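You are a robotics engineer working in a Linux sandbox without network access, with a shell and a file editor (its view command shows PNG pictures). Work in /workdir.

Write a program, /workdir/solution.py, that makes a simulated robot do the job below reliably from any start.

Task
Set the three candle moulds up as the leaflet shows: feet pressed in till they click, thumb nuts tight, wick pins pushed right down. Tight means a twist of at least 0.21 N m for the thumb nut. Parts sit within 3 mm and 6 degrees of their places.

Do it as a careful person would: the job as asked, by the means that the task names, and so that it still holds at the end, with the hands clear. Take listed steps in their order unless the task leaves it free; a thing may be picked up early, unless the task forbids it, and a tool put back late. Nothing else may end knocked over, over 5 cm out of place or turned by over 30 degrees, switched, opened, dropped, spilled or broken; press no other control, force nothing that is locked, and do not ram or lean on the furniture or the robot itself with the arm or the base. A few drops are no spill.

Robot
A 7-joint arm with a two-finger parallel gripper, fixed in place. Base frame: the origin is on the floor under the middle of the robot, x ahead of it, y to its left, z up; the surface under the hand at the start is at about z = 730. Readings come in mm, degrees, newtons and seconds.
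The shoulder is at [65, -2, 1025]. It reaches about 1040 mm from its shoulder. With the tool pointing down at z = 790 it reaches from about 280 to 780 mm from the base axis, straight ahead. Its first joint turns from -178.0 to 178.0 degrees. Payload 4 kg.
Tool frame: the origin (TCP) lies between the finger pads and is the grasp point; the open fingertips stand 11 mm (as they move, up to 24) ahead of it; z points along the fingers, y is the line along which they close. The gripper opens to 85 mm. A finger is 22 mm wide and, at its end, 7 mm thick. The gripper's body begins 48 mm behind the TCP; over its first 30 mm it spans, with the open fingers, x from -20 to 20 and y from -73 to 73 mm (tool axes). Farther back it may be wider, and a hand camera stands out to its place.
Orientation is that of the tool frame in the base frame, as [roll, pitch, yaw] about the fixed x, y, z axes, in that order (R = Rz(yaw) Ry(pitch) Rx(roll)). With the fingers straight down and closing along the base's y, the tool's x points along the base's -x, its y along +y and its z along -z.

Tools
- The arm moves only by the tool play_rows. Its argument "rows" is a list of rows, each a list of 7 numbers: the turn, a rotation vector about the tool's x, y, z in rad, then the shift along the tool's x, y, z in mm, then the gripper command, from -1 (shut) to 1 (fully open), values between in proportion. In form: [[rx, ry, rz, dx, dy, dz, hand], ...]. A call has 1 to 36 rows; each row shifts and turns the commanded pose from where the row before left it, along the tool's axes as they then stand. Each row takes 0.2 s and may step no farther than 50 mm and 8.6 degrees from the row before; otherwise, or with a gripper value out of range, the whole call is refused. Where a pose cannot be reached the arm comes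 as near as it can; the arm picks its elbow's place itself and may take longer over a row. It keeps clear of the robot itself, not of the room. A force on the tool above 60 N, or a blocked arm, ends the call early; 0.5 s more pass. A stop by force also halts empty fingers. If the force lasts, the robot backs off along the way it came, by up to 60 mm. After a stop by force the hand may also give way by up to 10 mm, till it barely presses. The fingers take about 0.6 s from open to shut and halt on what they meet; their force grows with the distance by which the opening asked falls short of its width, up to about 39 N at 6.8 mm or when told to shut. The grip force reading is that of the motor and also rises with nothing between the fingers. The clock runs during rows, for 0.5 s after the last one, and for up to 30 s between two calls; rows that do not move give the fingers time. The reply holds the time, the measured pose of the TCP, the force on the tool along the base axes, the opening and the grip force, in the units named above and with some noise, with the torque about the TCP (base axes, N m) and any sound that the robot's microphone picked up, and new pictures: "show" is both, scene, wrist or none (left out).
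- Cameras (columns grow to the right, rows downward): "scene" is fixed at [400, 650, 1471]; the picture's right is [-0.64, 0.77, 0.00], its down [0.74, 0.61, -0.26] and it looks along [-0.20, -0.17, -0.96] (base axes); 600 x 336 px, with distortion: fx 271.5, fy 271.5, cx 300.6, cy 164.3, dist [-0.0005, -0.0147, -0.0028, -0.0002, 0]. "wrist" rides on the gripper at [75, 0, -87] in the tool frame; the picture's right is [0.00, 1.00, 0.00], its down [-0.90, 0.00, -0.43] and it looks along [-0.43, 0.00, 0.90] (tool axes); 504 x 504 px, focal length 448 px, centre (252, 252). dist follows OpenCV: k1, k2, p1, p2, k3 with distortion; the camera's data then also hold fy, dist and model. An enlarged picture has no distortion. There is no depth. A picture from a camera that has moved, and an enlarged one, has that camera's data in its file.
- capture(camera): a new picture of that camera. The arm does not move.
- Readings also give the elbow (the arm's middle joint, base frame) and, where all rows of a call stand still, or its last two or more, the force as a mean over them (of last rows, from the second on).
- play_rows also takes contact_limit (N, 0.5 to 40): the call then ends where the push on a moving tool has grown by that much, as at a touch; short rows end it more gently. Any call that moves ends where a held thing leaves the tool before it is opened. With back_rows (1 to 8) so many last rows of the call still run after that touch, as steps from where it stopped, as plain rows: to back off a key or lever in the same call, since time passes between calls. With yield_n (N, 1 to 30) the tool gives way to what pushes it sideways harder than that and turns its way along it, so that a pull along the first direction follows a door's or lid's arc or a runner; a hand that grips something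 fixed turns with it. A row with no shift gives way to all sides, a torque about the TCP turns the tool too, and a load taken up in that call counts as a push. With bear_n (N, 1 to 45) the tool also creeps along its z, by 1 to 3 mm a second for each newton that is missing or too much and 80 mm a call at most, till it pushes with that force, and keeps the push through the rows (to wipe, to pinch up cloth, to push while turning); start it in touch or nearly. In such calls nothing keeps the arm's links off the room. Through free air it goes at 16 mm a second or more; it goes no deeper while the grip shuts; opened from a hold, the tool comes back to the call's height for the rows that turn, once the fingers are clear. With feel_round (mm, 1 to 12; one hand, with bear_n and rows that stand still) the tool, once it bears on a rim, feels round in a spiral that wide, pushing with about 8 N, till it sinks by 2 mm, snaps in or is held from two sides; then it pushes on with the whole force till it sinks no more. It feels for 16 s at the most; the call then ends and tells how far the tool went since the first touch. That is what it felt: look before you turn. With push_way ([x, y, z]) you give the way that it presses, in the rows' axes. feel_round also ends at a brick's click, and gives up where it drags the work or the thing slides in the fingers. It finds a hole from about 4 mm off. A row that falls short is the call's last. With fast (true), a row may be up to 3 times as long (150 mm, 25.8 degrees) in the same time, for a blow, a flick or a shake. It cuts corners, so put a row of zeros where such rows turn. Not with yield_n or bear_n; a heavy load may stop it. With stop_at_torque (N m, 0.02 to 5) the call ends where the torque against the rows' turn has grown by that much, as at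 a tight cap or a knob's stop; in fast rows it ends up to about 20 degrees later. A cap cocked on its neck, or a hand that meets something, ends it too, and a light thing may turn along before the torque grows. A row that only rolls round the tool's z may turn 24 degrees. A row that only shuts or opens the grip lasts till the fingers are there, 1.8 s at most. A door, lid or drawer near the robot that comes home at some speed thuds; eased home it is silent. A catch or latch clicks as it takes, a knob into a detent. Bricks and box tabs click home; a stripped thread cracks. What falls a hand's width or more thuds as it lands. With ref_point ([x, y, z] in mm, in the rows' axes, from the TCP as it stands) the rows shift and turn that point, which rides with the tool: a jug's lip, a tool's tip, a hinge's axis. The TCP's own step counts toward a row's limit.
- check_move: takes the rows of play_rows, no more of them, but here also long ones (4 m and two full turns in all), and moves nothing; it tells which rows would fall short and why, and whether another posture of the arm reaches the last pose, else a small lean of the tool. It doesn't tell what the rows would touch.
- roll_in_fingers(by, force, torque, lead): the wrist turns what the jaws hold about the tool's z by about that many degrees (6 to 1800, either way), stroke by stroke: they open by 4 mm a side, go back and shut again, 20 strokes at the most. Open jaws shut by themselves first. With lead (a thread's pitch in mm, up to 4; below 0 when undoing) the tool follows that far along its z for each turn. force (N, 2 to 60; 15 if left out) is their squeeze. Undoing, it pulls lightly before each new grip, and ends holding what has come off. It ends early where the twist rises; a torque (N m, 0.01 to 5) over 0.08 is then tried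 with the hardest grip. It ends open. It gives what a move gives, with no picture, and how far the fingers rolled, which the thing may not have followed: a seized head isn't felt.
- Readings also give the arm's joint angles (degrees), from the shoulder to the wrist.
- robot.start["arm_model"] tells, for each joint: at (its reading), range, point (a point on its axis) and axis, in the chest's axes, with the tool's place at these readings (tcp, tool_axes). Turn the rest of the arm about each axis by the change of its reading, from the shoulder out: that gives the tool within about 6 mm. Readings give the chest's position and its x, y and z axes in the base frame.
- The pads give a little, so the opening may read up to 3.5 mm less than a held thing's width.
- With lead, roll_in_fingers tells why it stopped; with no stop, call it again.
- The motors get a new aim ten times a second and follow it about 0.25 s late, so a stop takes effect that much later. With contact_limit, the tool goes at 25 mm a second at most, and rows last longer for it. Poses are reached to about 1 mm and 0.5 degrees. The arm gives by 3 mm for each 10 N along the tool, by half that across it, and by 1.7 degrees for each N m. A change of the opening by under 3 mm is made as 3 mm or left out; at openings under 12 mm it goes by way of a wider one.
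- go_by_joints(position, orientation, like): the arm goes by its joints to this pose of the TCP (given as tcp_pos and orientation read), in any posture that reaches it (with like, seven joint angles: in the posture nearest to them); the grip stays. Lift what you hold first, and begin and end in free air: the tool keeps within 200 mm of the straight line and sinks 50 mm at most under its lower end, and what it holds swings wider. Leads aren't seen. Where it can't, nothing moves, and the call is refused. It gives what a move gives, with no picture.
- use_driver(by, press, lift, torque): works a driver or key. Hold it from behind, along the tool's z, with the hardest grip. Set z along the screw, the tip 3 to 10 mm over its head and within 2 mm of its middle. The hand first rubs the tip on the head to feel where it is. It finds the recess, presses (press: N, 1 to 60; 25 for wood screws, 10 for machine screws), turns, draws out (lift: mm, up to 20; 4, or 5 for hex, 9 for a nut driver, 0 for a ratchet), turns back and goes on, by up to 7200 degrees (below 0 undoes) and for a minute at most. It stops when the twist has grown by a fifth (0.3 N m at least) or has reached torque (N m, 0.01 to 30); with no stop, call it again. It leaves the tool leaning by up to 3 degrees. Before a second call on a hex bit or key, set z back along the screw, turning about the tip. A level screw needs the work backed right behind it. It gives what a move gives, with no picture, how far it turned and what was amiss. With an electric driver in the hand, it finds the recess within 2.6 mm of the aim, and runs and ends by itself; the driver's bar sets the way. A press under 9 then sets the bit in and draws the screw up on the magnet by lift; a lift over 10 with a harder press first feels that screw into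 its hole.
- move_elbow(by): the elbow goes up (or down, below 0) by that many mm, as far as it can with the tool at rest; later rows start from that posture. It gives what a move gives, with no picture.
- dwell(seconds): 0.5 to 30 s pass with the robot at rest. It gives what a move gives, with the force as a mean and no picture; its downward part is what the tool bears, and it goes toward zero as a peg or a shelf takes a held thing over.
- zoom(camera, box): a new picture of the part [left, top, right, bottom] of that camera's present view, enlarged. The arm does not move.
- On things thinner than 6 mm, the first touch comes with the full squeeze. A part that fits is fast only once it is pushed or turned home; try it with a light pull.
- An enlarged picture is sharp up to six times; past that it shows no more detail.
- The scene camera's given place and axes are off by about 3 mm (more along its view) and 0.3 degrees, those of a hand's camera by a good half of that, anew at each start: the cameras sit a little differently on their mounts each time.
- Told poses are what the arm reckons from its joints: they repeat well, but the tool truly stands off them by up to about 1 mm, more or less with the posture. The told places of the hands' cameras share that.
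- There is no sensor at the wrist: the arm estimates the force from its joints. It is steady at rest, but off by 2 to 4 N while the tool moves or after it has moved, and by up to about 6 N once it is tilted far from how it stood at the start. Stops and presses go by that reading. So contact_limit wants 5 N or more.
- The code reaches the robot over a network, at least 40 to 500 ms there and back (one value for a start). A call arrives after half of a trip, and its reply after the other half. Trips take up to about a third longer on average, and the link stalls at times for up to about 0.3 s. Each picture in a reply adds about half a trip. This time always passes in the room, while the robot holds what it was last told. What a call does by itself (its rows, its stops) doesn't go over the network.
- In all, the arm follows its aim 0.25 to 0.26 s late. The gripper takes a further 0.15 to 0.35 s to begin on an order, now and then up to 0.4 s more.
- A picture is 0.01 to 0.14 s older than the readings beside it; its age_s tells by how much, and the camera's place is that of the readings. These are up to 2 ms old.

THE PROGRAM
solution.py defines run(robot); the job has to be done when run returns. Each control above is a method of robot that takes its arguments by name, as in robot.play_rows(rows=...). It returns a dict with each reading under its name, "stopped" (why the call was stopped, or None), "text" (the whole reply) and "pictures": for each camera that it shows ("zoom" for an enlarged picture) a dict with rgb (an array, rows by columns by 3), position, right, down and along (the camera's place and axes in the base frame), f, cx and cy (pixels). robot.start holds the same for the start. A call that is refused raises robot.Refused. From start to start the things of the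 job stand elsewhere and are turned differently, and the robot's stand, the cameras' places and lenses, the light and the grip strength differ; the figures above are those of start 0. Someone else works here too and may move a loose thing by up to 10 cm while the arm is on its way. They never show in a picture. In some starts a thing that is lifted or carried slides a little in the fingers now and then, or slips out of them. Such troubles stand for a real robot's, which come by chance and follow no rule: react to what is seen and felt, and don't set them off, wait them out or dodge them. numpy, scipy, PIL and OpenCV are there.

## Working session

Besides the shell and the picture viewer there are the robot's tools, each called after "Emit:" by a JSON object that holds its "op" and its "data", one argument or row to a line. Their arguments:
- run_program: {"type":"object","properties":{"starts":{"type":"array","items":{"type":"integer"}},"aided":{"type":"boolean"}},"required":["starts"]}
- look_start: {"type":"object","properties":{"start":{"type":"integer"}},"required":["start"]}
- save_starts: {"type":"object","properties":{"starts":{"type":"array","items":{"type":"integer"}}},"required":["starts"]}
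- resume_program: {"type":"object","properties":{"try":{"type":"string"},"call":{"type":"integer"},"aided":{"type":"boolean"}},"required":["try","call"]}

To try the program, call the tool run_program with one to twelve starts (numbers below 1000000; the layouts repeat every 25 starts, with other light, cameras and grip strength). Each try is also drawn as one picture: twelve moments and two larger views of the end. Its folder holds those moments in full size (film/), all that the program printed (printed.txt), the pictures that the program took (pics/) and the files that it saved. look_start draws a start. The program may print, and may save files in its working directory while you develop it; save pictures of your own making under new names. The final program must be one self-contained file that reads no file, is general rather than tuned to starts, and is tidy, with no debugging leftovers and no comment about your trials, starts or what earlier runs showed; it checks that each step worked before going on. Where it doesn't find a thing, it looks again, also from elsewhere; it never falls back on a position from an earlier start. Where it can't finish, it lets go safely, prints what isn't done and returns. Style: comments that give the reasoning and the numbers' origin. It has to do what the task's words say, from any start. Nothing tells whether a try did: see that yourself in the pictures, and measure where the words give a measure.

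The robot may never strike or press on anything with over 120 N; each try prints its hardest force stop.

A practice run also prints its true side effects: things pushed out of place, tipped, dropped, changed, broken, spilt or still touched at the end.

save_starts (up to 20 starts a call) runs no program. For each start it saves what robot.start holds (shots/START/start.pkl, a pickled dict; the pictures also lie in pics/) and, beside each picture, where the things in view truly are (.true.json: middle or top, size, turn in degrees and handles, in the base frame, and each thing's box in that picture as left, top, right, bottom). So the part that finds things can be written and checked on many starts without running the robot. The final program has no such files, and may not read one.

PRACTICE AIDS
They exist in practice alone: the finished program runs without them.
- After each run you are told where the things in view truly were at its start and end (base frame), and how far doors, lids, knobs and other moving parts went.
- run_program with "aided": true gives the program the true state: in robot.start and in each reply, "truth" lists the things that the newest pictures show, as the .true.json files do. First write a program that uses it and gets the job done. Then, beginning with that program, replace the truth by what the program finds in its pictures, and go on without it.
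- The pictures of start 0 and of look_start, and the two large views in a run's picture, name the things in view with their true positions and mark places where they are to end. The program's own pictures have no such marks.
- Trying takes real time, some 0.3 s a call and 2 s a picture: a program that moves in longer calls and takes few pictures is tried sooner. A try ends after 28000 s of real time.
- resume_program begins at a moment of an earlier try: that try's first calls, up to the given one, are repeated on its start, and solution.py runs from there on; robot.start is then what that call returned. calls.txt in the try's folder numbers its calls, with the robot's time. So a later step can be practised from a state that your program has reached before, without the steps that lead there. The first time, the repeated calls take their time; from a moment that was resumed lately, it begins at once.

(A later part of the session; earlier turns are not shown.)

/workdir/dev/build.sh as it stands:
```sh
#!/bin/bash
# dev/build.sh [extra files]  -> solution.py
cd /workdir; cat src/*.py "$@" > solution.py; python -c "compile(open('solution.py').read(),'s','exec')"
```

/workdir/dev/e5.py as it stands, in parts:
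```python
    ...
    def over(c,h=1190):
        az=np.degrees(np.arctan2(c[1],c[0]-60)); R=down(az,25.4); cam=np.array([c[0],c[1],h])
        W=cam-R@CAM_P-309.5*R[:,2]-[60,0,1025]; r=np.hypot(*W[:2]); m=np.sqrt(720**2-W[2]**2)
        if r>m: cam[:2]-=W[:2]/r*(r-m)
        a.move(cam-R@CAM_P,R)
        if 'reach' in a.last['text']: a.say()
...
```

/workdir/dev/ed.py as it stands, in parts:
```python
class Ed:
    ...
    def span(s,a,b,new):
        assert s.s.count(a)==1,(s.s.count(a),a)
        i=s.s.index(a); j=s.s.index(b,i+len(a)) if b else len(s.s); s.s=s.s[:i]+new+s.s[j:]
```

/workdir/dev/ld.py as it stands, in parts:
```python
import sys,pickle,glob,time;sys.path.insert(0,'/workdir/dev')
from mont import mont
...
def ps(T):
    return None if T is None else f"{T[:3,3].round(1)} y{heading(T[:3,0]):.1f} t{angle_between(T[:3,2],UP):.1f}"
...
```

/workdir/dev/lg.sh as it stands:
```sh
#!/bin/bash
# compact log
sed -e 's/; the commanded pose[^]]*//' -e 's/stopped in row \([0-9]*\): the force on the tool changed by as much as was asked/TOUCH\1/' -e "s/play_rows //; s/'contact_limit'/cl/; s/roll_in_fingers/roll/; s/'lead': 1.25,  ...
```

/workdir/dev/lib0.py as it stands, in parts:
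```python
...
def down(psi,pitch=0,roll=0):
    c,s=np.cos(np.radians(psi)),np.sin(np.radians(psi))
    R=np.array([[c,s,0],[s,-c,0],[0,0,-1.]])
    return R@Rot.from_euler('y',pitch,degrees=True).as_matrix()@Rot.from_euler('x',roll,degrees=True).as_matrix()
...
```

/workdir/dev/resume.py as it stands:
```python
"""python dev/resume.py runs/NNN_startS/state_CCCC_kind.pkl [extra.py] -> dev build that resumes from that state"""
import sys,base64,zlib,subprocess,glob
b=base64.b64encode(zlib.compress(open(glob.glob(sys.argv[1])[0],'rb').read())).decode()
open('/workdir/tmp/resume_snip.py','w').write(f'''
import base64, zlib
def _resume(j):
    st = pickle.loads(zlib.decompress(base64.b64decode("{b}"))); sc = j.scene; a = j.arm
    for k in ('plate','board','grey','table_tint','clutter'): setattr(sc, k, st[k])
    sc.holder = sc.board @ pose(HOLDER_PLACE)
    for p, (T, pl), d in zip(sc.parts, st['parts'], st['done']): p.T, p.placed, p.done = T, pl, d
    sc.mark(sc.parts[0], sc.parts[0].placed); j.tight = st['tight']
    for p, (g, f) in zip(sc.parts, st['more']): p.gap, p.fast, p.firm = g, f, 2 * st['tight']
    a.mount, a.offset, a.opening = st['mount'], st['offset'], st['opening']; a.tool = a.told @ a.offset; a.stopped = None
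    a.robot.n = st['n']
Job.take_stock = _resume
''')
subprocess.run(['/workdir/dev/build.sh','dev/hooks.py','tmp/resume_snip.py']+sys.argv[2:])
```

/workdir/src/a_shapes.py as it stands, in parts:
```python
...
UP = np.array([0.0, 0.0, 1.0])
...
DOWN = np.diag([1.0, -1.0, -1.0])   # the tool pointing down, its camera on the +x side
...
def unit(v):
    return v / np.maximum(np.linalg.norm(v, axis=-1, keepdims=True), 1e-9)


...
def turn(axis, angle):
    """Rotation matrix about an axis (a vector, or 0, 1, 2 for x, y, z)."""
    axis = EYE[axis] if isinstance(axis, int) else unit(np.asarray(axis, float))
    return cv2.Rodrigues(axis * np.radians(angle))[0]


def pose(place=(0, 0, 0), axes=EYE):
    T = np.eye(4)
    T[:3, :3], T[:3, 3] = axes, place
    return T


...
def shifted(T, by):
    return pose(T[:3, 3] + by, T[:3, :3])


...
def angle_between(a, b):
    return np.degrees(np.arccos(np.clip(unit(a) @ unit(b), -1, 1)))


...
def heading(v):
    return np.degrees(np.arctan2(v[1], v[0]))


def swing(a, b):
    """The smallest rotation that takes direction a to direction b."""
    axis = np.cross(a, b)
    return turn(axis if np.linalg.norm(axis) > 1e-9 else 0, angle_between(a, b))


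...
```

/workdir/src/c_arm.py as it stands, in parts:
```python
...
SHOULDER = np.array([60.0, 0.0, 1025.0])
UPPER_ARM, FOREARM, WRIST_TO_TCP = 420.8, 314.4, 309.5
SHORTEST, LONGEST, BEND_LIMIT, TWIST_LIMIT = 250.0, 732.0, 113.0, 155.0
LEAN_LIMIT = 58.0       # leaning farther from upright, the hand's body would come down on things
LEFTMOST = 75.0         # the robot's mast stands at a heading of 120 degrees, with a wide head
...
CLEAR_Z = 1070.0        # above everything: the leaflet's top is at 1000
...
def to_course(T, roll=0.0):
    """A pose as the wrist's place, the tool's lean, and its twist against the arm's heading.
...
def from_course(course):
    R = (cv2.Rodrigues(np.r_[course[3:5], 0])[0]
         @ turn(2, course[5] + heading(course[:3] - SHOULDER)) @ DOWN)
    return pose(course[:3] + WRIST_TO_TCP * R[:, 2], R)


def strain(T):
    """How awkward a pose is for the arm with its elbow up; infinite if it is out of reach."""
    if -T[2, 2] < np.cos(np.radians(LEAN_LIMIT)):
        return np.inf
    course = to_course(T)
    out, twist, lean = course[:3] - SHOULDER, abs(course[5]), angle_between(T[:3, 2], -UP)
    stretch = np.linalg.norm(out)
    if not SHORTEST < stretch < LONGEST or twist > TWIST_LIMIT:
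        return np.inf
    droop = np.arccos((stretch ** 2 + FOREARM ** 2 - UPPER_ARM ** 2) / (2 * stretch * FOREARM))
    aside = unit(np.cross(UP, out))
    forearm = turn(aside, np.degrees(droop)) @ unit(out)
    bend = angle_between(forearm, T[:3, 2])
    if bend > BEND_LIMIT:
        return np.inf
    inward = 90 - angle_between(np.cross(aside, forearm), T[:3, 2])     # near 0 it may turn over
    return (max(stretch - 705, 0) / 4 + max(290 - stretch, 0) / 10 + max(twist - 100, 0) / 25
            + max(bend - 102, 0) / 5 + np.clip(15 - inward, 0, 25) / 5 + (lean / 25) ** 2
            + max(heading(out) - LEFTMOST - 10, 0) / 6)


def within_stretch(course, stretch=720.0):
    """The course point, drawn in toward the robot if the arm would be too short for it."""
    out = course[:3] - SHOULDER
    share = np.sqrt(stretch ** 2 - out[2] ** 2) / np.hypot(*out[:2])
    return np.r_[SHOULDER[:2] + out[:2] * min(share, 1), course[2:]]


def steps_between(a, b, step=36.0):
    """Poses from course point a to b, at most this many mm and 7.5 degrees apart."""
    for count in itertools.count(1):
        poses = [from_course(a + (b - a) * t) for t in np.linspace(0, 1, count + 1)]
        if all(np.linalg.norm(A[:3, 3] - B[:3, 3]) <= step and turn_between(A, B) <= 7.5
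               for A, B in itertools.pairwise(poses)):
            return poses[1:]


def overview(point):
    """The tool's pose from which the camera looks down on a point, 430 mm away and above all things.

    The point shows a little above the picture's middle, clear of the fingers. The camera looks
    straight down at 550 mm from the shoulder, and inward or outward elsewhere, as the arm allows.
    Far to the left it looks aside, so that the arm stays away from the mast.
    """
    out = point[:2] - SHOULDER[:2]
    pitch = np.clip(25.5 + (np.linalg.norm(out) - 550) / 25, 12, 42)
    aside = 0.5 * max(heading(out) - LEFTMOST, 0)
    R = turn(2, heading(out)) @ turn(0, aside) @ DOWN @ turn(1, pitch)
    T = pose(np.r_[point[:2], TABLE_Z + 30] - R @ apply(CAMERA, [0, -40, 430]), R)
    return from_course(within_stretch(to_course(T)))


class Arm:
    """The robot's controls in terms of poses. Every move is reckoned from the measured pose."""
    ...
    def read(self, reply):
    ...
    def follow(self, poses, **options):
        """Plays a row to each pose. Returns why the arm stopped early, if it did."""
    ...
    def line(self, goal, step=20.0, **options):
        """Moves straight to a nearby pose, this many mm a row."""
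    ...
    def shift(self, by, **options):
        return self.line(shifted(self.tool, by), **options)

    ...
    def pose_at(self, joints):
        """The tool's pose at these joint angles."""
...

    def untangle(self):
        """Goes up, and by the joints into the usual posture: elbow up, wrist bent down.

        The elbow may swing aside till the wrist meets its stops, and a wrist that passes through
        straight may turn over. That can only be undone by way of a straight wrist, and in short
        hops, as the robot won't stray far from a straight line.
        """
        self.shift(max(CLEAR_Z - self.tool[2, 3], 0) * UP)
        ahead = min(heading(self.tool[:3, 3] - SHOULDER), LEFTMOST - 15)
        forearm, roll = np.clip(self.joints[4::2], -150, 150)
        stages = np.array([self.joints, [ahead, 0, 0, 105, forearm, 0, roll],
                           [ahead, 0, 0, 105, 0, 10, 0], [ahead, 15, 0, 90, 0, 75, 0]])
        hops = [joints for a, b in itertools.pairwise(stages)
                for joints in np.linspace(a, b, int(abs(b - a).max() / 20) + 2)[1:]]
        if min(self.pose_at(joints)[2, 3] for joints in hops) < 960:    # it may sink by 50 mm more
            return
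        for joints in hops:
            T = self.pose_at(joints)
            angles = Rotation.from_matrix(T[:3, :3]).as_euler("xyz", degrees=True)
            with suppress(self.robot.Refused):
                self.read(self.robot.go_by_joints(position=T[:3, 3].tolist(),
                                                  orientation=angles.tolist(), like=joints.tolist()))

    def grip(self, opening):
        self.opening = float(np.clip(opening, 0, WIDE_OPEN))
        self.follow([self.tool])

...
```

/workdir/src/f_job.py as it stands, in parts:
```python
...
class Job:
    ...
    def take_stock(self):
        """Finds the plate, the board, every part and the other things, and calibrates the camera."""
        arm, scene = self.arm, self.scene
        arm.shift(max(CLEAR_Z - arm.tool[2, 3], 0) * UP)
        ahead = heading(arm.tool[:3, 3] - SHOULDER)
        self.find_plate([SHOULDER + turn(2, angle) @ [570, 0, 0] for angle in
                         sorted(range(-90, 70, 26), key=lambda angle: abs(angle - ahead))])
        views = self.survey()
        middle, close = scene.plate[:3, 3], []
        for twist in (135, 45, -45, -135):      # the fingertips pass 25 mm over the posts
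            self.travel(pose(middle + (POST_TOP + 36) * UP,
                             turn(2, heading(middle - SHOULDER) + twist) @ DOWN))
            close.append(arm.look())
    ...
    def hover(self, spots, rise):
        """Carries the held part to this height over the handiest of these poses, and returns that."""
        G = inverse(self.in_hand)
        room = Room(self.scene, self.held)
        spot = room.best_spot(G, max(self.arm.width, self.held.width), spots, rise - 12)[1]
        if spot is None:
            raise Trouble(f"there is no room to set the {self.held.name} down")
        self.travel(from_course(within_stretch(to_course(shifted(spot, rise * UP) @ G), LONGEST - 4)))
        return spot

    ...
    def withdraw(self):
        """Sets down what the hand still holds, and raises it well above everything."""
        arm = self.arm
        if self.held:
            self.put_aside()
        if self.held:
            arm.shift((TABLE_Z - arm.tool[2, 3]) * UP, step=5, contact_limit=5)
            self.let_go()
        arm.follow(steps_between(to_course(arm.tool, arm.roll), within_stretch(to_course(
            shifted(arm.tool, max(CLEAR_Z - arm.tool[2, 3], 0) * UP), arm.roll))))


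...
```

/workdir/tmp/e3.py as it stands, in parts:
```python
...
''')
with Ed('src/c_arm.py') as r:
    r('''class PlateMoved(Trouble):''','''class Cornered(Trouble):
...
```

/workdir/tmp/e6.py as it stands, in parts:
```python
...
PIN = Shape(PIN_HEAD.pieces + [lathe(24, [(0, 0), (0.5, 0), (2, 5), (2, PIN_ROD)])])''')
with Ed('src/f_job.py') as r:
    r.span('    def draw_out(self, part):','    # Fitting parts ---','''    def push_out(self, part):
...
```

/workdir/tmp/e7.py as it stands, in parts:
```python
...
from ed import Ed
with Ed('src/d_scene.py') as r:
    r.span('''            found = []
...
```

```bash
cd /workdir && awk '$1>=622 && $1<=672' runs/054_start210/arm.txt | sed -E 's/\] \[[-0-9., ]*\] \[[-0-9., ]*\] ([0-9.]+) \[/] \1 [/' | cut -c1-190; grep -l go_by_joints runs/*/calls.txt | tr '\n' ' '; grep -c "stops so far" runs/*/log.txt | grep -v ":0"
```

```text
622 play_rows 1 1357.5 [400.8, 315.3, 822.6] [-179.9, -11.2, 89.1] 14.7 [19.9, 36.5, -24.5, 108.0, 10.9, 31.2, 41.0] None
623 play_rows 3 1359.8 [400.8, 314.6, 777.7] [-179.9, -11.2, 89.6] 14.7 [21.6, 41.6, -21.9, 109.6, 13.2, 24.5, 40.5] None
624 play_rows 5 1361.4 [401.6, 315.2, 769.5] [-179.9, -11.2, 89.6] 14.7 [22.1, 42.6, -21.3, 109.7, 13.5, 23.4, 40.3] None
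625 play_rows 1 1362.6 [401.4, 315.1, 768.4] [-179.9, -11.5, 89.7] 25.0 [21.8, 42.7, -21.5, 110.0, 13.6, 22.8, 40.4] None
626 play_rows 3 1363.8 [400.6, 302.0, 828.0] [180.0, -11.5, 89.6] 25.0 [17.1, 35.4, -26.0, 109.4, 11.1, 31.2, 42.6] None
627 play_rows 1 1365.8 [400.8, 302.3, 827.6] [180.0, -11.5, 89.7] 25.0 [17.1, 35.5, -26.0, 109.3, 11.1, 31.2, 42.7] None
628 play_rows 17 1368.9 [401.3, 367.8, 926.3] [-179.7, 48.5, 90.3] 25.0 [65.2, 65.8, 18.1, 37.3, 12.9, 117.6, 40.6] None
629 play_rows 8 1370.1 [401.6, 367.5, 938.2] [179.8, 48.3, 90.2] 25.0 [71.1, 67.0, 40.7, 37.8, -2.1, 117.5, 49.7] None
630 play_rows 9 1371.3 [401.4, 367.6, 938.8] [179.8, 48.3, 90.3] 25.0 [70.1, 66.3, 36.5, 37.7, 0.9, 117.5, 48.1] None
631 play_rows 1 1372.1 [401.4, 367.6, 938.8] [179.8, 48.3, 90.3] 25.0 [70.1, 66.3, 36.5, 37.7, 0.8, 117.5, 48.2] None
632 play_rows 3 1372.8 [401.5, 370.6, 941.6] [179.0, 47.8, 90.2] 25.0 [69.3, 65.4, 31.8, 37.6, 4.3, 117.2, 46.2] None
633 play_rows 26 1373.7 [399.4, 368.5, 955.8] [178.5, 47.2, 89.8] 25.0 [70.2, 63.7, 33.6, 38.8, 3.6, 117.1, 47.1] None
634 play_rows 6 1374.5 [399.4, 369.2, 960.9] [178.4, 47.2, 90.3] 25.0 [70.3, 63.4, 33.6, 38.6, 4.1, 117.4, 47.7] None
635 go_by_joints 0 1376.2 [453.4, 378.0, 962.3] [173.5, 30.1, 91.1] 25.0 [66.4, 53.0, 28.3, 49.4, 3.7, 98.0, 47.7] None
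636 go_by_joints 0 1378.0 [493.8, 399.5, 983.7] [166.3, 13.4, 92.6] 25.0 [63.6, 42.5, 24.4, 60.7, 2.9, 78.2, 48.4] None
637 go_by_joints 0 1379.7 [517.4, 425.8, 1028.4] [157.6, -2.7, 95.8] 25.0 [57.7, 31.6, 14.7, 71.8, 5.5, 58.7, 46.8] None
638 go_by_joints 0 1381.5 [524.8, 446.8, 1097.6] [146.2, -17.5, 101.2] 25.0 [55.2, 21.3, 11.8, 82.6, 3.1, 39.5, 48.5] None
639 go_by_joints 0 1383.2 [508.5, 455.2, 1187.1] [129.8, -29.7, 111.0] 25.0 [53.7, 10.6, 8.7, 94.1, 1.6, 19.4, 49.7] None
640 go_by_joints 0 1385.0 [466.5, 445.0, 1284.3] [108.8, -36.8, 125.9] 25.0 [53.7, -0.2, 6.3, 105.1, 2.7, 0.0, 49.0] None
641 go_by_joints 0 1386.6 [464.7, 440.0, 1266.7] [120.5, -51.5, 112.7] 25.0 [53.1, -0.1, 5.9, 105.1, -3.2, 3.4, 37.7] None
642 go_by_joints 0 1388.2 [460.1, 435.6, 1250.5] [143.2, -62.7, 87.5] 25.0 [52.5, -0.1, 5.2, 105.1, -0.9, 6.6, 18.2] None
643 go_by_joints 0 1389.8 [455.0, 430.6, 1233.0] [-179.6, -65.0, 47.1] 25.0 [52.0, -0.1, 4.8, 105.2, -1.9, 9.9, 1.9] None
644 go_by_joints 0 1391.4 [440.7, 415.9, 1159.5] [179.9, -49.0, 47.5] 25.0 [51.5, 3.6, 4.3, 101.6, -0.7, 25.9, 0.7] None
645 go_by_joints 0 1393.0 [414.4, 387.1, 1100.1] [180.0, -32.7, 47.4] 25.0 [50.9, 7.3, 4.0, 97.8, -1.0, 42.2, 0.9] None
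646 go_by_joints 0 1394.5 [378.5, 349.0, 1058.8] [-179.9, -16.3, 47.3] 25.0 [47.6, 11.2, 0.2, 93.8, -0.1, 58.7, 0.0] None
647 go_by_joints 0 1396.1 [338.2, 305.0, 1040.0] [180.0, 0.1, 47.4] 25.0 [47.5, 15.1, 0.0, 89.9, 0.0, 75.0, -0.1] None
648 play_rows 9 1398.5 [415.2, 217.5, 1083.0] [-180.0, -22.3, 31.7] 25.0 [37.9, -1.0, 6.6, 105.0, -0.1, 53.7, 0.4] None
650 play_rows 10 1401.2 [312.9, 331.7, 1082.3] [-180.0, -22.0, 52.6] 25.0 [47.6, -0.4, -4.9, 104.4, -0.1, 54.0, 0.2] None
652 play_rows 1 1404.0 [312.9, 331.6, 1082.4] [-180.0, -22.0, 52.6] 25.0 [47.6, -0.4, -4.9, 104.4, -0.1, 54.0, 0.2] None
653 play_rows 36 1409.4 [357.3, 304.8, 1125.1] [163.3, -33.5, -57.0] 25.0 [79.0, 40.6, 46.6, 52.4, 3.4, 117.6, -95.9] None
654 play_rows 1 1410.2 [357.7, 304.6, 1125.1] [163.2, -33.5, -57.0] 25.0 [78.9, 40.6, 46.5, 52.4, 3.5, 117.7, -95.9] None
655 go_by_joints 0 1412.0 [421.7, 313.7, 1094.7] [175.9, -24.5, -57.1] 25.0 [73.0, 33.7, 37.9, 61.2, 4.0, 98.1, -96.5] None
656 go_by_joints 0 1413.7 [469.6, 338.4, 1084.0] [-170.6, -16.3, -56.2] 25.0 [67.8, 27.3, 30.9, 69.6, 3.6, 78.8, -96.1] None
657 go_by_joints 0 1415.5 [501.3, 370.6, 1098.8] [-155.4, -8.8, -54.5] 25.0 [62.5, 20.3, 23.6, 78.7, 3.1, 58.8, -95.5] None
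658 go_by_joints 0 1417.2 [515.1, 401.6, 1141.1] [-139.5, -3.4, -52.1] 25.0 [57.1, 13.6, 15.7, 87.4, 3.7, 39.4, -96.0] None
659 go_by_joints 0 1419.0 [509.2, 424.2, 1205.8] [-122.6, 0.7, -48.6] 25.0 [51.9, 6.7, 8.7, 96.2, 1.9, 19.7, -94.2] None
660 go_by_joints 0 1420.8 [479.6, 432.7, 1283.7] [-105.3, 2.4, -44.9] 25.0 [51.4, -0.1, 5.7, 104.9, -0.8, 0.6, -91.6] None
661 go_by_joints 0 1422.3 [478.2, 430.5, 1273.5] [-107.7, -15.6, -39.5] 25.0 [51.2, 0.0, 5.4, 105.1, 6.4, 1.9, -80.1] None
662 go_by_joints 0 1424.0 [475.9, 427.7, 1263.0] [-112.5, -32.5, -31.9] 25.0 [51.4, -0.1, 5.6, 105.4, 4.6, 3.6, -60.1] None
663 go_by_joints 0 1425.8 [473.3, 424.7, 1253.3] [-122.6, -48.1, -19.0] 25.0 [51.4, -0.1, 5.6, 105.1, 2.5, 6.2, -39.7] None
664 go_by_joints 0 1427.5 [470.3, 422.5, 1242.9] [-143.4, -60.8, 5.4] 25.0 [51.3, -0.1, 5.7, 105.1, -1.3, 8.0, -17.1] None
665 go_by_joints 0 1429.2 [467.1, 419.3, 1233.3] [-179.8, -65.0, 45.4] 25.0 [51.1, -0.1, 5.4, 105.2, 1.0, 9.9, -1.1] None
666 go_by_joints 0 1430.8 [453.2, 404.9, 1159.3] [180.0, -48.9, 45.6] 25.0 [50.2, 3.6, 4.7, 101.5, -0.6, 25.9, 0.4] None
667 go_by_joints 0 1432.4 [425.6, 377.2, 1099.5] [180.0, -32.7, 45.5] 25.0 [44.8, 7.5, -1.2, 97.7, 0.5, 42.1, -0.6] None
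668 go_by_joints 0 1434.0 [388.2, 339.2, 1058.7] [179.8, -16.3, 45.7] 25.0 [44.8, 11.2, -1.4, 93.9, 0.8, 58.6, -0.8] None
669 go_by_joints 0 1435.6 [347.4, 296.8, 1040.6] [-180.0, 0.0, 45.9] 25.0 [44.5, 15.1, -1.6, 89.8, 0.4, 75.1, -0.2] None
670 play_rows 34 1440.2 [367.9, 304.7, 1104.2] [156.2, -29.6, -48.3] 25.0 [76.6, 43.4, 47.7, 52.0, 0.4, 117.6, -86.5] None
671 play_rows 1 1441.0 [368.0, 304.5, 1104.1] [156.2, -29.6, -48.3] 25.0 [76.6, 43.4, 47.6, 52.0, 0.5, 117.6, -86.6] None
672 play_rows 20 1441.7 [367.6, 304.8, 1107.0] [156.5, -29.8, -48.1] 25.0 [78.2, 43.8, 51.4, 52.1, -1.0, 117.4, -84.7] None
runs/004_start4/calls.txt runs/029_start140/calls.txt runs/036_start152/calls.txt runs/040_start152/calls.txt runs/041_start152/calls.txt runs/042_start152/calls.txt runs/047_start227/calls.txt runs/050_start216/calls.txt runs/054_start210/calls.txt runs/043_start211/log.txt:4
runs/043_start227/log.txt:4
runs/047_start227/log.txt:367
runs/054_start210/log.txt:121
```

```bash
cd /workdir && for r in 043_start211 043_start227 047_start227; do echo == $r; grep "stops so far" runs/$r/log.txt | head -2 | cut -c1-300; done; for r in 029_start140 036_start152 040_start152 041_start152 042_start152 047_start227 050_start216; do echo == $r; grep -B1 go_by_joints runs/$r/arm.txt | sed -E 's/\] \[[-0-9., ]*\] \[[-0-9., ]*\] \[[-0-9., ]*\] ([0-9.]+) \[/] \1 [/' | cut -c1-150 | head -22; done
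```

```text
== 043_start211
   2      3      * play_rows {} [82.0, 397.5, 1077.8] F [0.2, -0.6, -1.7] w 85.1 ['stops so far: 1', "stopped in row 7: the arm was blocked (arm near the robot's body); the commanded pose is now the measured one"]
   3      4      * play_rows {} [81.9, 397.4, 1077.9] F [0.3, -0.8, -1.8] w 85.1 ['stops so far: 1']
== 043_start227
   2      5      * play_rows {} [45.2, 472.2, 1100.1] F [0.1, 0.9, -0.5] w 85.2 ['stops so far: 1', "stopped in row 14: the arm was blocked (arm near the robot's body); the commanded pose is now the measured one"]
   3      6      * play_rows {} [45.2, 472.2, 1100.1] F [0.0, 0.8, -0.5] w 85.2 ['stops so far: 1']
== 047_start227
 232    448      * play_rows {} [306.1, 364.7, 1122.0] F [-0.9, -0.3, 0.7] w 57.6 ['stops so far: 1', "stopped in row 13: the arm was blocked (arm near the robot's body); the commanded pose is now the measured one"]
 233    449      * play_rows {} [306.4, 364.2, 1122.0] F [-1.2, -0.3, 0.8] w 57.6 ['stops so far: 1']
== 029_start140
424 play_rows 3 1013.6 [499.1, 321.5, 1043.7] 57.3 [175.3, -52.6, 88.6, 73.8, 55.9, 92.2, 7.6] None
425 go_by_joints 0 1020.7 [398.5, 247.9, 1069.5] 57.3 [36.4, 15.2, 0.4, 84.3, 0.0, 80.7, 0.2] None
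--
539 play_rows 1 1309.9 [593.3, 396.8, 1070.3] 57.3 [175.3, -50.4, 92.9, 80.4, 73.7, 67.3, -43.5] None
540 go_by_joints 0 1317.0 [397.6, 250.1, 1070.1] 57.3 [36.9, 14.9, 0.5, 84.5, 0.0, 80.3, 0.3] None
== 036_start152
== 040_start152
== 041_start152
== 042_start152
== 047_start227
233 play_rows 1 448.6 [306.4, 364.2, 1122.0] 57.6 [95.8, 10.7, 18.3, 92.5, 34.8, 75.1, 15.0] None
234 go_by_joints 0 450.6 [343.2, 416.5, 1127.0] 57.6 [84.2, 8.0, 11.9, 95.7, 35.2, 56.4, 14.7] None
235 go_by_joints 0 452.6 [371.5, 460.9, 1159.7] 57.6 [79.5, 5.3, 13.1, 98.8, 34.4, 37.5, 15.1] None
236 go_by_joints 0 454.6 [389.8, 489.6, 1213.5] 57.6 [75.3, 2.5, 14.2, 101.9, 33.5, 19.0, 16.0] None
237 go_by_joints 0 456.5 [396.2, 500.6, 1284.4] 57.6 [71.0, -0.4, 15.0, 105.3, 31.9, 0.1, 18.0] None
238 go_by_joints 0 458.3 [398.3, 489.2, 1259.6] 57.6 [70.0, -0.4, 13.9, 105.5, 20.3, 4.8, 4.4] None
239 go_by_joints 0 460.3 [385.3, 484.9, 1233.0] 57.6 [69.9, -0.4, 13.6, 105.3, 2.6, 10.1, -2.6] None
240 go_by_joints 0 462.2 [374.4, 467.7, 1159.5] 57.6 [55.0, 3.7, -1.0, 101.4, 0.0, 26.1, -0.1] None
241 go_by_joints 0 464.1 [352.6, 435.8, 1099.3] 57.6 [54.8, 7.5, -1.3, 97.7, 0.1, 42.1, -0.3] None
242 go_by_joints 0 466.0 [322.4, 392.0, 1058.6] 57.6 [54.8, 11.0, -1.6, 94.2, 0.4, 58.2, -0.7] None
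243 go_by_joints 0 467.8 [289.5, 342.6, 1040.2] 57.6 [54.8, 15.0, -1.8, 90.1, 0.7, 74.9, -0.9] None
== 050_start216
862 play_rows 3 1754.6 [571.1, 210.4, 1031.0] 24.8 [32.4, 54.2, 20.6, 27.8, -3.8, 117.3, -33.1] None
863 go_by_joints 0 1756.4 [615.9, 212.5, 1041.9] 24.8 [30.4, 44.9, 16.3, 41.0, -3.2, 97.4, -33.3] None
864 go_by_joints 0 1758.1 [650.0, 220.0, 1067.8] 24.8 [28.8, 36.3, 13.3, 53.2, -3.6, 78.6, -33.3] None
865 go_by_joints 0 1759.9 [670.7, 228.2, 1108.3] 24.8 [27.0, 27.2, 9.9, 66.3, -3.9, 58.8, -33.0] None
866 go_by_joints 0 1761.6 [673.9, 234.4, 1161.1] 24.8 [27.4, 18.1, 9.0, 79.4, -4.7, 39.0, -32.6] None
867 go_by_joints 0 1763.3 [656.7, 236.2, 1221.5] 24.8 [25.7, 9.1, 5.0, 91.9, -3.0, 20.0, -34.1] None
868 go_by_joints 0 1765.1 [616.9, 230.7, 1284.4] 24.8 [23.9, 0.0, 1.5, 105.0, -6.8, -0.1, -30.1] None
869 go_by_joints 0 1766.6 [609.0, 228.3, 1258.7] 24.8 [23.7, 0.0, 1.3, 105.0, -0.8, 5.0, -17.5] None
870 go_by_joints 0 1768.2 [599.6, 223.6, 1233.1] 24.8 [23.6, 0.0, 1.1, 105.3, 1.6, 9.5, -1.6] None
871 go_by_joints 0 1769.8 [581.3, 215.4, 1159.0] 24.8 [23.3, 3.8, 0.9, 101.1, 0.4, 26.5, -0.4] None
872 go_by_joints 0 1771.4 [544.9, 201.2, 1099.7] 24.8 [23.0, 7.5, 0.7, 97.5, -0.2, 42.5, -0.1] None
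873 go_by_joints 0 1772.9 [496.4, 181.4, 1059.6] 24.8 [23.0, 11.2, 0.7, 93.8, 0.0, 58.7, -0.1] None
874 go_by_joints 0 1774.5 [441.1, 158.6, 1040.9] 24.8 [23.0, 14.8, 0.6, 90.1, 0.0, 74.8, -0.2] Nonegrep: runs/036_start152/arm.txt: No such file or directory
grep: runs/040_start152/arm.txt: No such file or directory
grep: runs/041_start152/arm.txt: No such file or directory
grep: runs/042_start152/arm.txt: No such file or directory
```

```bash
cd /workdir && cat > tmp/e1.py <<'E'
import sys;sys.path.insert(0,'/workdir/dev')
from ed import Ed
with Ed('src/c_arm.py') as r:
    r.span("def strain(T):","def steps_between",'''def forearm_along(wrist):
    """The forearm's direction with the wrist at this place and the elbow up."""
    out = wrist - SHOULDER
    stretch = np.clip(np.linalg.norm(out), SHORTEST, LONGEST)
    droop = np.arccos((stretch ** 2 + FOREARM ** 2 - UPPER_ARM ** 2) / (2 * stretch * FOREARM))
    return turn(np.cross(UP, out), np.degrees(droop)) @ unit(out)


def strain(T):
    """How awkward a pose is for the arm with its elbow up; infinite if it is out of reach."""
    if -T[2, 2] < np.cos(np.radians(LEAN_LIMIT)):
        return np.inf
    course = to_course(T)
    out, twist, lean = course[:3] - SHOULDER, abs(course[5]), angle_between(T[:3, 2], -UP)
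    stretch = np.linalg.norm(out)
    if not SHORTEST < stretch < LONGEST or twist > TWIST_LIMIT:
        return np.inf
    forearm = forearm_along(course[:3])
    bend = angle_between(forearm, T[:3, 2])
    if bend > BEND_LIMIT:
        return np.inf
    # A wrist that is hardly bent inward may turn over.
    inward = 90 - angle_between(np.cross(np.cross(UP, out), forearm), T[:3, 2])
    return (max(stretch - 705, 0) / 4 + max(290 - stretch, 0) / 10 + max(twist - 100, 0) / 25
            + max(bend - 102, 0) / 5 + np.clip(15 - inward, 0, 25) / 5 + (lean / 25) ** 2
            + max(heading(out) - LEFTMOST - 10, 0) / 6)


def within_reach(course, stretch=720.0):
    """The course point, drawn in if the arm is too short for it and leant out if it can't bend so."""
    out = course[:3] - SHOULDER
    share = np.sqrt(max(stretch ** 2 - out[2] ** 2, 1)) / np.hypot(*out[:2])
    wrist = SHOULDER + out * [min(share, 1), min(share, 1), 1]
    along, forearm = from_course(course)[:3, 2], forearm_along(wrist)
    along = turn(np.cross(along, forearm), max(angle_between(along, forearm) - BEND_LIMIT, 0)) @ along
    return np.r_[wrist, cv2.Rodrigues(swing(-UP, along))[0].ravel()[:2], course[5]]


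''')
    r("from_course(within_stretch(to_course(T)))","from_course(within_reach(to_course(T)))")
    r.span("    def untangle(self):","    def grip(self, opening):",'''    def rise(self):
        """Goes up till the hand is above everything."""
        raised = shifted(self.tool, max(CLEAR_Z - self.tool[2, 3], 0) * UP)
        self.follow(steps_between(to_course(self.tool, self.roll),
                                  within_reach(to_course(raised, self.roll))))

    def untangle(self):
        """Goes up, and by the joints into the usual posture: elbow up, wrist bent down.

        The elbow may swing aside till the wrist meets its stops. A wrist that has turned over can
        only turn back while it is nearly straight. All this takes short hops, as the robot won't
        stray far from a straight line. None of them ends with the wrist or the shoulder quite
        straight, where the arm may start to swing.
        """
        self.rise()
        ahead = min(heading(self.tool[:3, 3] - SHOULDER), LEFTMOST - 15)
        forearm, roll = np.clip(self.joints[4::2], -150, 150)
        wrists = [(forearm, -9, roll), (0, -9, 0), (0, 9, 0)] if self.turned_over else []
        stages = np.array([self.joints] + [(ahead, 15, 0, 90, *wrist) for wrist in wrists]
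                          + [(ahead, 15, 0, 85, 0, 60, 0)])
        hops = [joints for a, b in itertools.pairwise(stages)
                for joints in np.linspace(a, b, int(abs(b - a).max() / 20) + 2)[1:]]
        if min(self.pose_at(joints)[2, 3] for joints in hops) < 960:    # it may sink by 50 mm more
            return
        for joints in hops:
            T = self.pose_at(joints)
            angles = Rotation.from_matrix(T[:3, :3]).as_euler("xyz", degrees=True)
            with suppress(self.robot.Refused):
                if self.read(self.robot.go_by_joints(position=T[:3, 3].tolist(), like=joints.tolist(),
                                                     orientation=angles.tolist())):
                    return

''')
with Ed('src/d_scene.py') as r:
    r("within_stretch(","within_reach(")
with Ed('src/f_job.py') as r:
    r("        arm.shift(max(CLEAR_Z - arm.tool[2, 3], 0) * UP)\n","        arm.rise()\n")
    r("from_course(within_stretch(to_course(shifted(spot","from_course(within_reach(to_course(shifted(spot")
    r("""        arm.follow(steps_between(to_course(arm.tool, arm.roll), within_stretch(to_course(
            shifted(arm.tool, max(CLEAR_Z - arm.tool[2, 3], 0) * UP), arm.roll))))
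""","        arm.rise()\n")
E
python tmp/e1.py; grep -n within_stretch src/*.py; cat > tmp/q10.py <<'E'
exec(open('dev/ld.py').read())
# within_reach must leave the overview poses alone, and be the identity on easy poses
import itertools
worst=0;n=0
for r in range(250,950,50):
    for h in range(-90,100,15):
        p=SHOULDER+turn(2,h)@[r,0,0]; T=overview(p); c=to_course(T)
        b=angle_between(forearm_along(c[:3]),T[:3,2]); worst=max(worst,b)
        if b>112 or strain(T)==np.inf: print(r,h,round(b),strain(T))
print(worst)
T=pose([500,300,800],turn(2,40)@turn(0,20)@DOWN); print(abs(from_course(within_reach(to_course(T)))-T).max())
T=pose([500,300,800],turn(2,40)@DOWN); print(abs(from_course(within_reach(to_course(T)))-T).max())
T=pose([401,368,1000],Rotation.from_euler('xyz',[-179.7,48.5,90.3],degrees=True).as_matrix()); A=from_course(within_reach(to_course(T))); print(ps(A),strain(T),strain(A))
E
python tmp/q10.py
```

```text
72.58377868755302
2.8421709430404007e-13
1.1102230246251565e-16
[456.1 421.3 958.2] y86.2 t142.9 inf 6.469329442592247
```

```bash
cd /workdir && cat > tmp/t_unt.py <<'E'

def run(robot):
    arm = Arm(robot); arm.rise()
    def go(stages):
        stages = np.array([arm.joints] + stages)
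        for a, b in itertools.pairwise(stages):
            for j in np.linspace(a, b, int(abs(b - a).max() / 20) + 2)[1:]:
                T = arm.pose_at(j); ang = Rotation.from_matrix(T[:3, :3]).as_euler("xyz", degrees=True)
                try:
                    if arm.read(robot.go_by_joints(position=T[:3, 3].tolist(), like=j.tolist(), orientation=ang.tolist())): print('STOP', arm.stopped, j)
                except robot.Refused as e: print('refused', j, str(e)[:80])
    for a, f, r in ((40, 160, 150), (10, -160, -100), (55, 130, -120), (-20, -120, 160)):
        go([(a,15,0,90,0,60,0),(a,15,0,90,0,9,0),(a,15,0,90,0,-9,0),(a,15,0,90,f,-9,r),(a,15,0,90,f,-60,r)])
        print('before', np.round(arm.joints), arm.turned_over, arm.tool[:3,3].round())
        arm.untangle(); print('after', np.round(arm.joints), arm.stopped, arm.tool[:3,3].round())
    go([(70,40,45,52,0,115,-90)]); print('before', np.round(arm.joints), arm.turned_over, arm.tool[:3,3].round())
    arm.untangle(); print('after', np.round(arm.joints), arm.stopped, arm.tool[:3,3].round())
E
dev/build.sh tmp/t_unt.py
```

```text
(no output)
```

Emit:
{"op": "run_program", "data": {
  "starts": [210],
  "aided": true
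}}

```text
start 210: the program ran to its end; ended at 256 s after 156 calls; force stops 0; side effects: none; picture: runs/055_start210/film.png
truly, at the start (base frame, mm): square mould tube middle [660.0, 156.0, 779.0], turned 160.0 degrees; wick pin middle [654.0, 430.0, 799.0], turned -90.0 degrees; round mould tube middle [403.0, 183.0, 779.0], turned -102.0 degrees; wick pin middle [654.0, 371.0, 799.0], turned -90.0 degrees; six-sided mould tube middle [538.0, 123.0, 779.0], turned 139.0 degrees; wick pin middle [654.0, 309.0, 799.0], turned -90.0 degrees; wick bridge middle [448.0, 370.0, 746.0], turned -90.0 degrees; square mould foot middle [504.0, 630.0, 753.0], turned -33.0 degrees; round mould foot middle [617.0, 577.0, 753.0], turned -139.0 degrees; six-sided mould foot middle [376.0, 569.0, 753.0], turned 57.0 degrees; thumb nut middle [381.0, 411.0, 747.0], turned 139.0 degrees; thumb nut middle [353.0, 238.0, 747.0], turned -84.0 degrees; leaf cloth middle [684.0, -62.0, 751.0], its own corners [[585.0, -51.0, 740.0], [673.0, -29.0, 731.0], [839.0, 1.0, 740.0], [684.0, -172.0, 732.0]], 28% lying open; mould base plate middle [550.0, 370.0, 809.0], turned -90.0 degrees; candle mould board middle [520.0, 370.0, 754.0], turned -90.0 degrees; candle tin lid middle [780.0, 110.0, 737.0], turned -90.0 degrees
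truly, at the end (base frame, mm): square mould tube middle [660.0, 156.0, 779.0], turned 160.0 degrees; wick pin middle [654.0, 430.0, 799.0], turned -90.0 degrees; round mould tube middle [403.0, 183.0, 779.0], turned -102.0 degrees; wick pin middle [654.0, 371.0, 799.0], turned -90.0 degrees; six-sided mould tube middle [538.0, 123.0, 779.0], turned 139.0 degrees; wick pin middle [654.0, 309.0, 799.0], turned -90.0 degrees; wick bridge middle [448.0, 370.0, 746.0], turned -90.0 degrees; square mould foot middle [504.0, 630.0, 753.0], turned -33.0 degrees; round mould foot middle [617.0, 577.0, 753.0], turned -139.0 degrees; six-sided mould foot middle [376.0, 569.0, 753.0], turned 57.0 degrees; thumb nut middle [381.0, 411.0, 747.0], turned 139.0 degrees; thumb nut middle [353.0, 238.0, 747.0], turned -84.0 degrees; mould base plate middle [550.0, 370.0, 809.0], turned -90.0 degrees; candle mould board middle [520.0, 370.0, 754.0], turned -90.0 degrees
before [ 38.  15.  -2.  90. 161. -59. 149.] True [ 381.  390. 1066.]
after [52. 15.  2. 85. -0. 60.  0.] None [ 393.  405. 1086.]
before [   9.   15.   -1.   90. -160.  -60. -100.] True [ 565.   -4. 1066.]
after [ 0. 15.  1. 85. -0. 60.  0.] None [ 585.   -3. 1086.]
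before [  55.   15.    0.   90.  130.  -60. -120.] True [ 188.  542. 1143.]
after [60. 15.  0. 85. -0. 60.  0.] None [ 321.  455. 1086.]
before [ -21.   15.   -1.   90. -120.  -60.  160.] True [ 477. -398. 1181.]
after [-43.  15.   1.  85.  -0.  60.   0.] None [ 440. -361. 1086.]
before [ 70.  40.  43.  52.   1. 115. -91.] False [ 403.  280. 1114.]
after [40. 15.  0. 85. -0. 60.  0.] None [ 466.  333. 1086.]
```

```bash
cd /workdir && python dev/resume.py runs/047_start210/state_0580_pin.pkl && echo ok
```

```text
ok
```

Emit:
{"op": "resume_program", "data": {
  "try": "047_start210",
  "call": 580,
  "aided": true
}}

```text
start 210: the program ran to its end; ended at 1491 s after 103 calls; force stops 0; side effects: none; picture: runs/056_start210/film.png
truly, at the start (base frame, mm): square mould tube middle [660.0, 156.0, 779.0], turned 160.0 degrees; wick pin middle [654.0, 430.0, 799.0], turned -90.0 degrees; round mould tube middle [403.0, 183.0, 779.0], turned -102.0 degrees; wick pin middle [654.0, 371.0, 799.0], turned -90.0 degrees; six-sided mould tube middle [538.0, 123.0, 779.0], turned 139.0 degrees; wick pin middle [654.0, 309.0, 799.0], turned -90.0 degrees; wick bridge middle [448.0, 370.0, 746.0], turned -90.0 degrees; square mould foot middle [504.0, 630.0, 753.0], turned -33.0 degrees; round mould foot middle [617.0, 577.0, 753.0], turned -139.0 degrees; six-sided mould foot middle [376.0, 569.0, 753.0], turned 57.0 degrees; thumb nut middle [381.0, 411.0, 747.0], turned 139.0 degrees; thumb nut middle [353.0, 238.0, 747.0], turned -84.0 degrees; leaf cloth middle [684.0, -62.0, 751.0], its own corners [[585.0, -51.0, 740.0], [673.0, -29.0, 731.0], [839.0, 1.0, 740.0], [684.0, -172.0, 732.0]], 28% lying open; mould base plate middle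 [550.0, 370.0, 809.0], turned -90.0 degrees; candle mould board middle [520.0, 370.0, 754.0], turned -90.0 degrees; candle tin lid middle [780.0, 110.0, 737.0], turned -90.0 degrees
truly, at the end (base frame, mm): square mould tube middle [550.0, 445.0, 808.0], turned -180.0 degrees; wick pin middle [550.0, 369.0, 822.0], turned -112.0 degrees; round mould tube middle [550.0, 370.0, 808.0], turned -22.0 degrees; wick pin middle [550.0, 445.0, 822.0], turned -99.0 degrees; six-sided mould tube middle [550.0, 295.0, 808.0], turned -150.0 degrees; wick pin middle [550.0, 295.0, 822.0], turned -68.0 degrees; wick bridge middle [550.0, 369.0, 855.0], turned -90.0 degrees; square mould foot middle [550.0, 445.0, 765.0], turned 0.0 degrees; round mould foot middle [550.0, 370.0, 765.0], turned -88.0 degrees; six-sided mould foot middle [550.0, 295.0, 765.0], turned -29.0 degrees; thumb nut middle [550.0, 246.0, 870.0], turned 79.0 degrees; thumb nut middle [550.0, 494.0, 870.0], turned -6.0 degrees; mould base plate middle [550.0, 370.0, 809.0], turned -90.0 degrees; candle mould board middle [520.0, 370.0, 754.0], turned -90.0 degrees; candle mould leaflet middle [865.0, 422.0, 863.0], turned -102.0 degrees
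Trouble: there is no room to take the wick pin.
Trouble: there is no room to take the wick pin.
Trouble: there is no room to take the wick pin.
The moulds are set up.
```

```bash
cd /workdir && ls runs | tail -3 && dev/lg.sh 056_start210 170 | grep -v -E "roll|turned|glide" | head -50; dev/build.sh dev/hooks.py && grep -c "_resume" solution.py; ls runs | sed 's/.*start//' | sort -n | uniq | tr '\n' ' '
```

```text
054_start210
055_start210
056_start210
 580 0 == thumb nut [549.9 493.3 861.5] y83.7 t0.0 real 0s
 580 0 == wick pin [605.7 360.6 742.5] y166.3 t87.9 real 0s
 580 0 !! TROUBLE Cornered(there is no room to take the wick pin) choose:1660 < take:1669 < install:1855 < finish:1992 < attend_to:1977
 595 1281 find wick pin 2 [(0.81, [618, 427, 745], 89)] 1s [v1, v2]
 595 1281 !! TROUBLE Cornered(there is no room to take the wick pin) choose:1660 < take:1669 < install:1855 < finish:1992 < attend_to:1977
 602 1319 * {cl: 10} [622.8, 474.7, 771.7] F [1.0, 0.4, 2.8] w 0.0 [TOUCH5]
 610 1330 find wick pin 2 [(0.78, [628, 444, 745], 89)] 1s [v3, v4]
 610 1330 !! TROUBLE Cornered(there is no room to take the wick pin) choose:1660 < take:1669 < install:1855 < finish:1992 < attend_to:1977
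 625 1384 find wick pin 2 [(0.85, [620, 452, 745], 88)] 2s [v5, v6]
 625 1384 grasp (0.0, 105.0, 2.0, 9.0, 0.0) staged lean 18
 628 1397 gate wick pin 0.48 moved [ 0.4 -0.5 -0. ] tilt 86.9 v7
 632 1404 find wick pin 2 [(0.83, [620, 452, 744], 88)] 0s [v8, v9]
 632 1404 grasp (0.0, 105.0, 2.0, 9.0, 0.0) staged lean 19
 635 1417 gate wick pin 0.59 moved [ 0.1 0. -0. ] tilt 86.6 v10
 641 1424 took 14.7
 643 1429 held [ 0.76 46. ] slid [ 0.1 -0.2 -0.1] 1.4 [v11]
 648 1437 grasp (0.0, 37.5, 2.0, -6.0, 0.0) direct lean 49
 651 1443 gate wick pin 0.68 moved [ 3.8 -2.1 -0.6] tilt 86.8 v12
 657 1450 took 14.7
 660 1456 held [ 0.9 90. ] slid [ 0. -0.3 -2.5] 0.4 [v13, v14]
 665 1459 held [ 0.9 90. ] slid [ 0.2 -0. -0.7] 0.5 [v15, v16]
 671 1474 * {cl: 6} [549.4, 427.9, 887.7] F [1.0, -0.3, 3.8] w 14.7 [TOUCH18]
 674 1477 inspect 0.55 0.94 [-1.4 -0.4 0.6] y0.3 t0.8 v17
 680 1487 * {cl: 12} [549.8, 445.6, 906.5] F [0.6, 0.0, 3.0] w 0.0 [TOUCH10]
 682 1489 pressed 0.22
0
0 1 2 4 5 9 10 14 16 17 18 19 20 22 100 103 104 105 106 107 108 109 110 111 112 113 115 116 117 119 121 123 124 129 132 136 137 140 150 151 152 153 155 156 158 159 164 170 202 203 204 205 206 208 210 211 213 216 218 220 221 222 227 232 237 242 249 
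```

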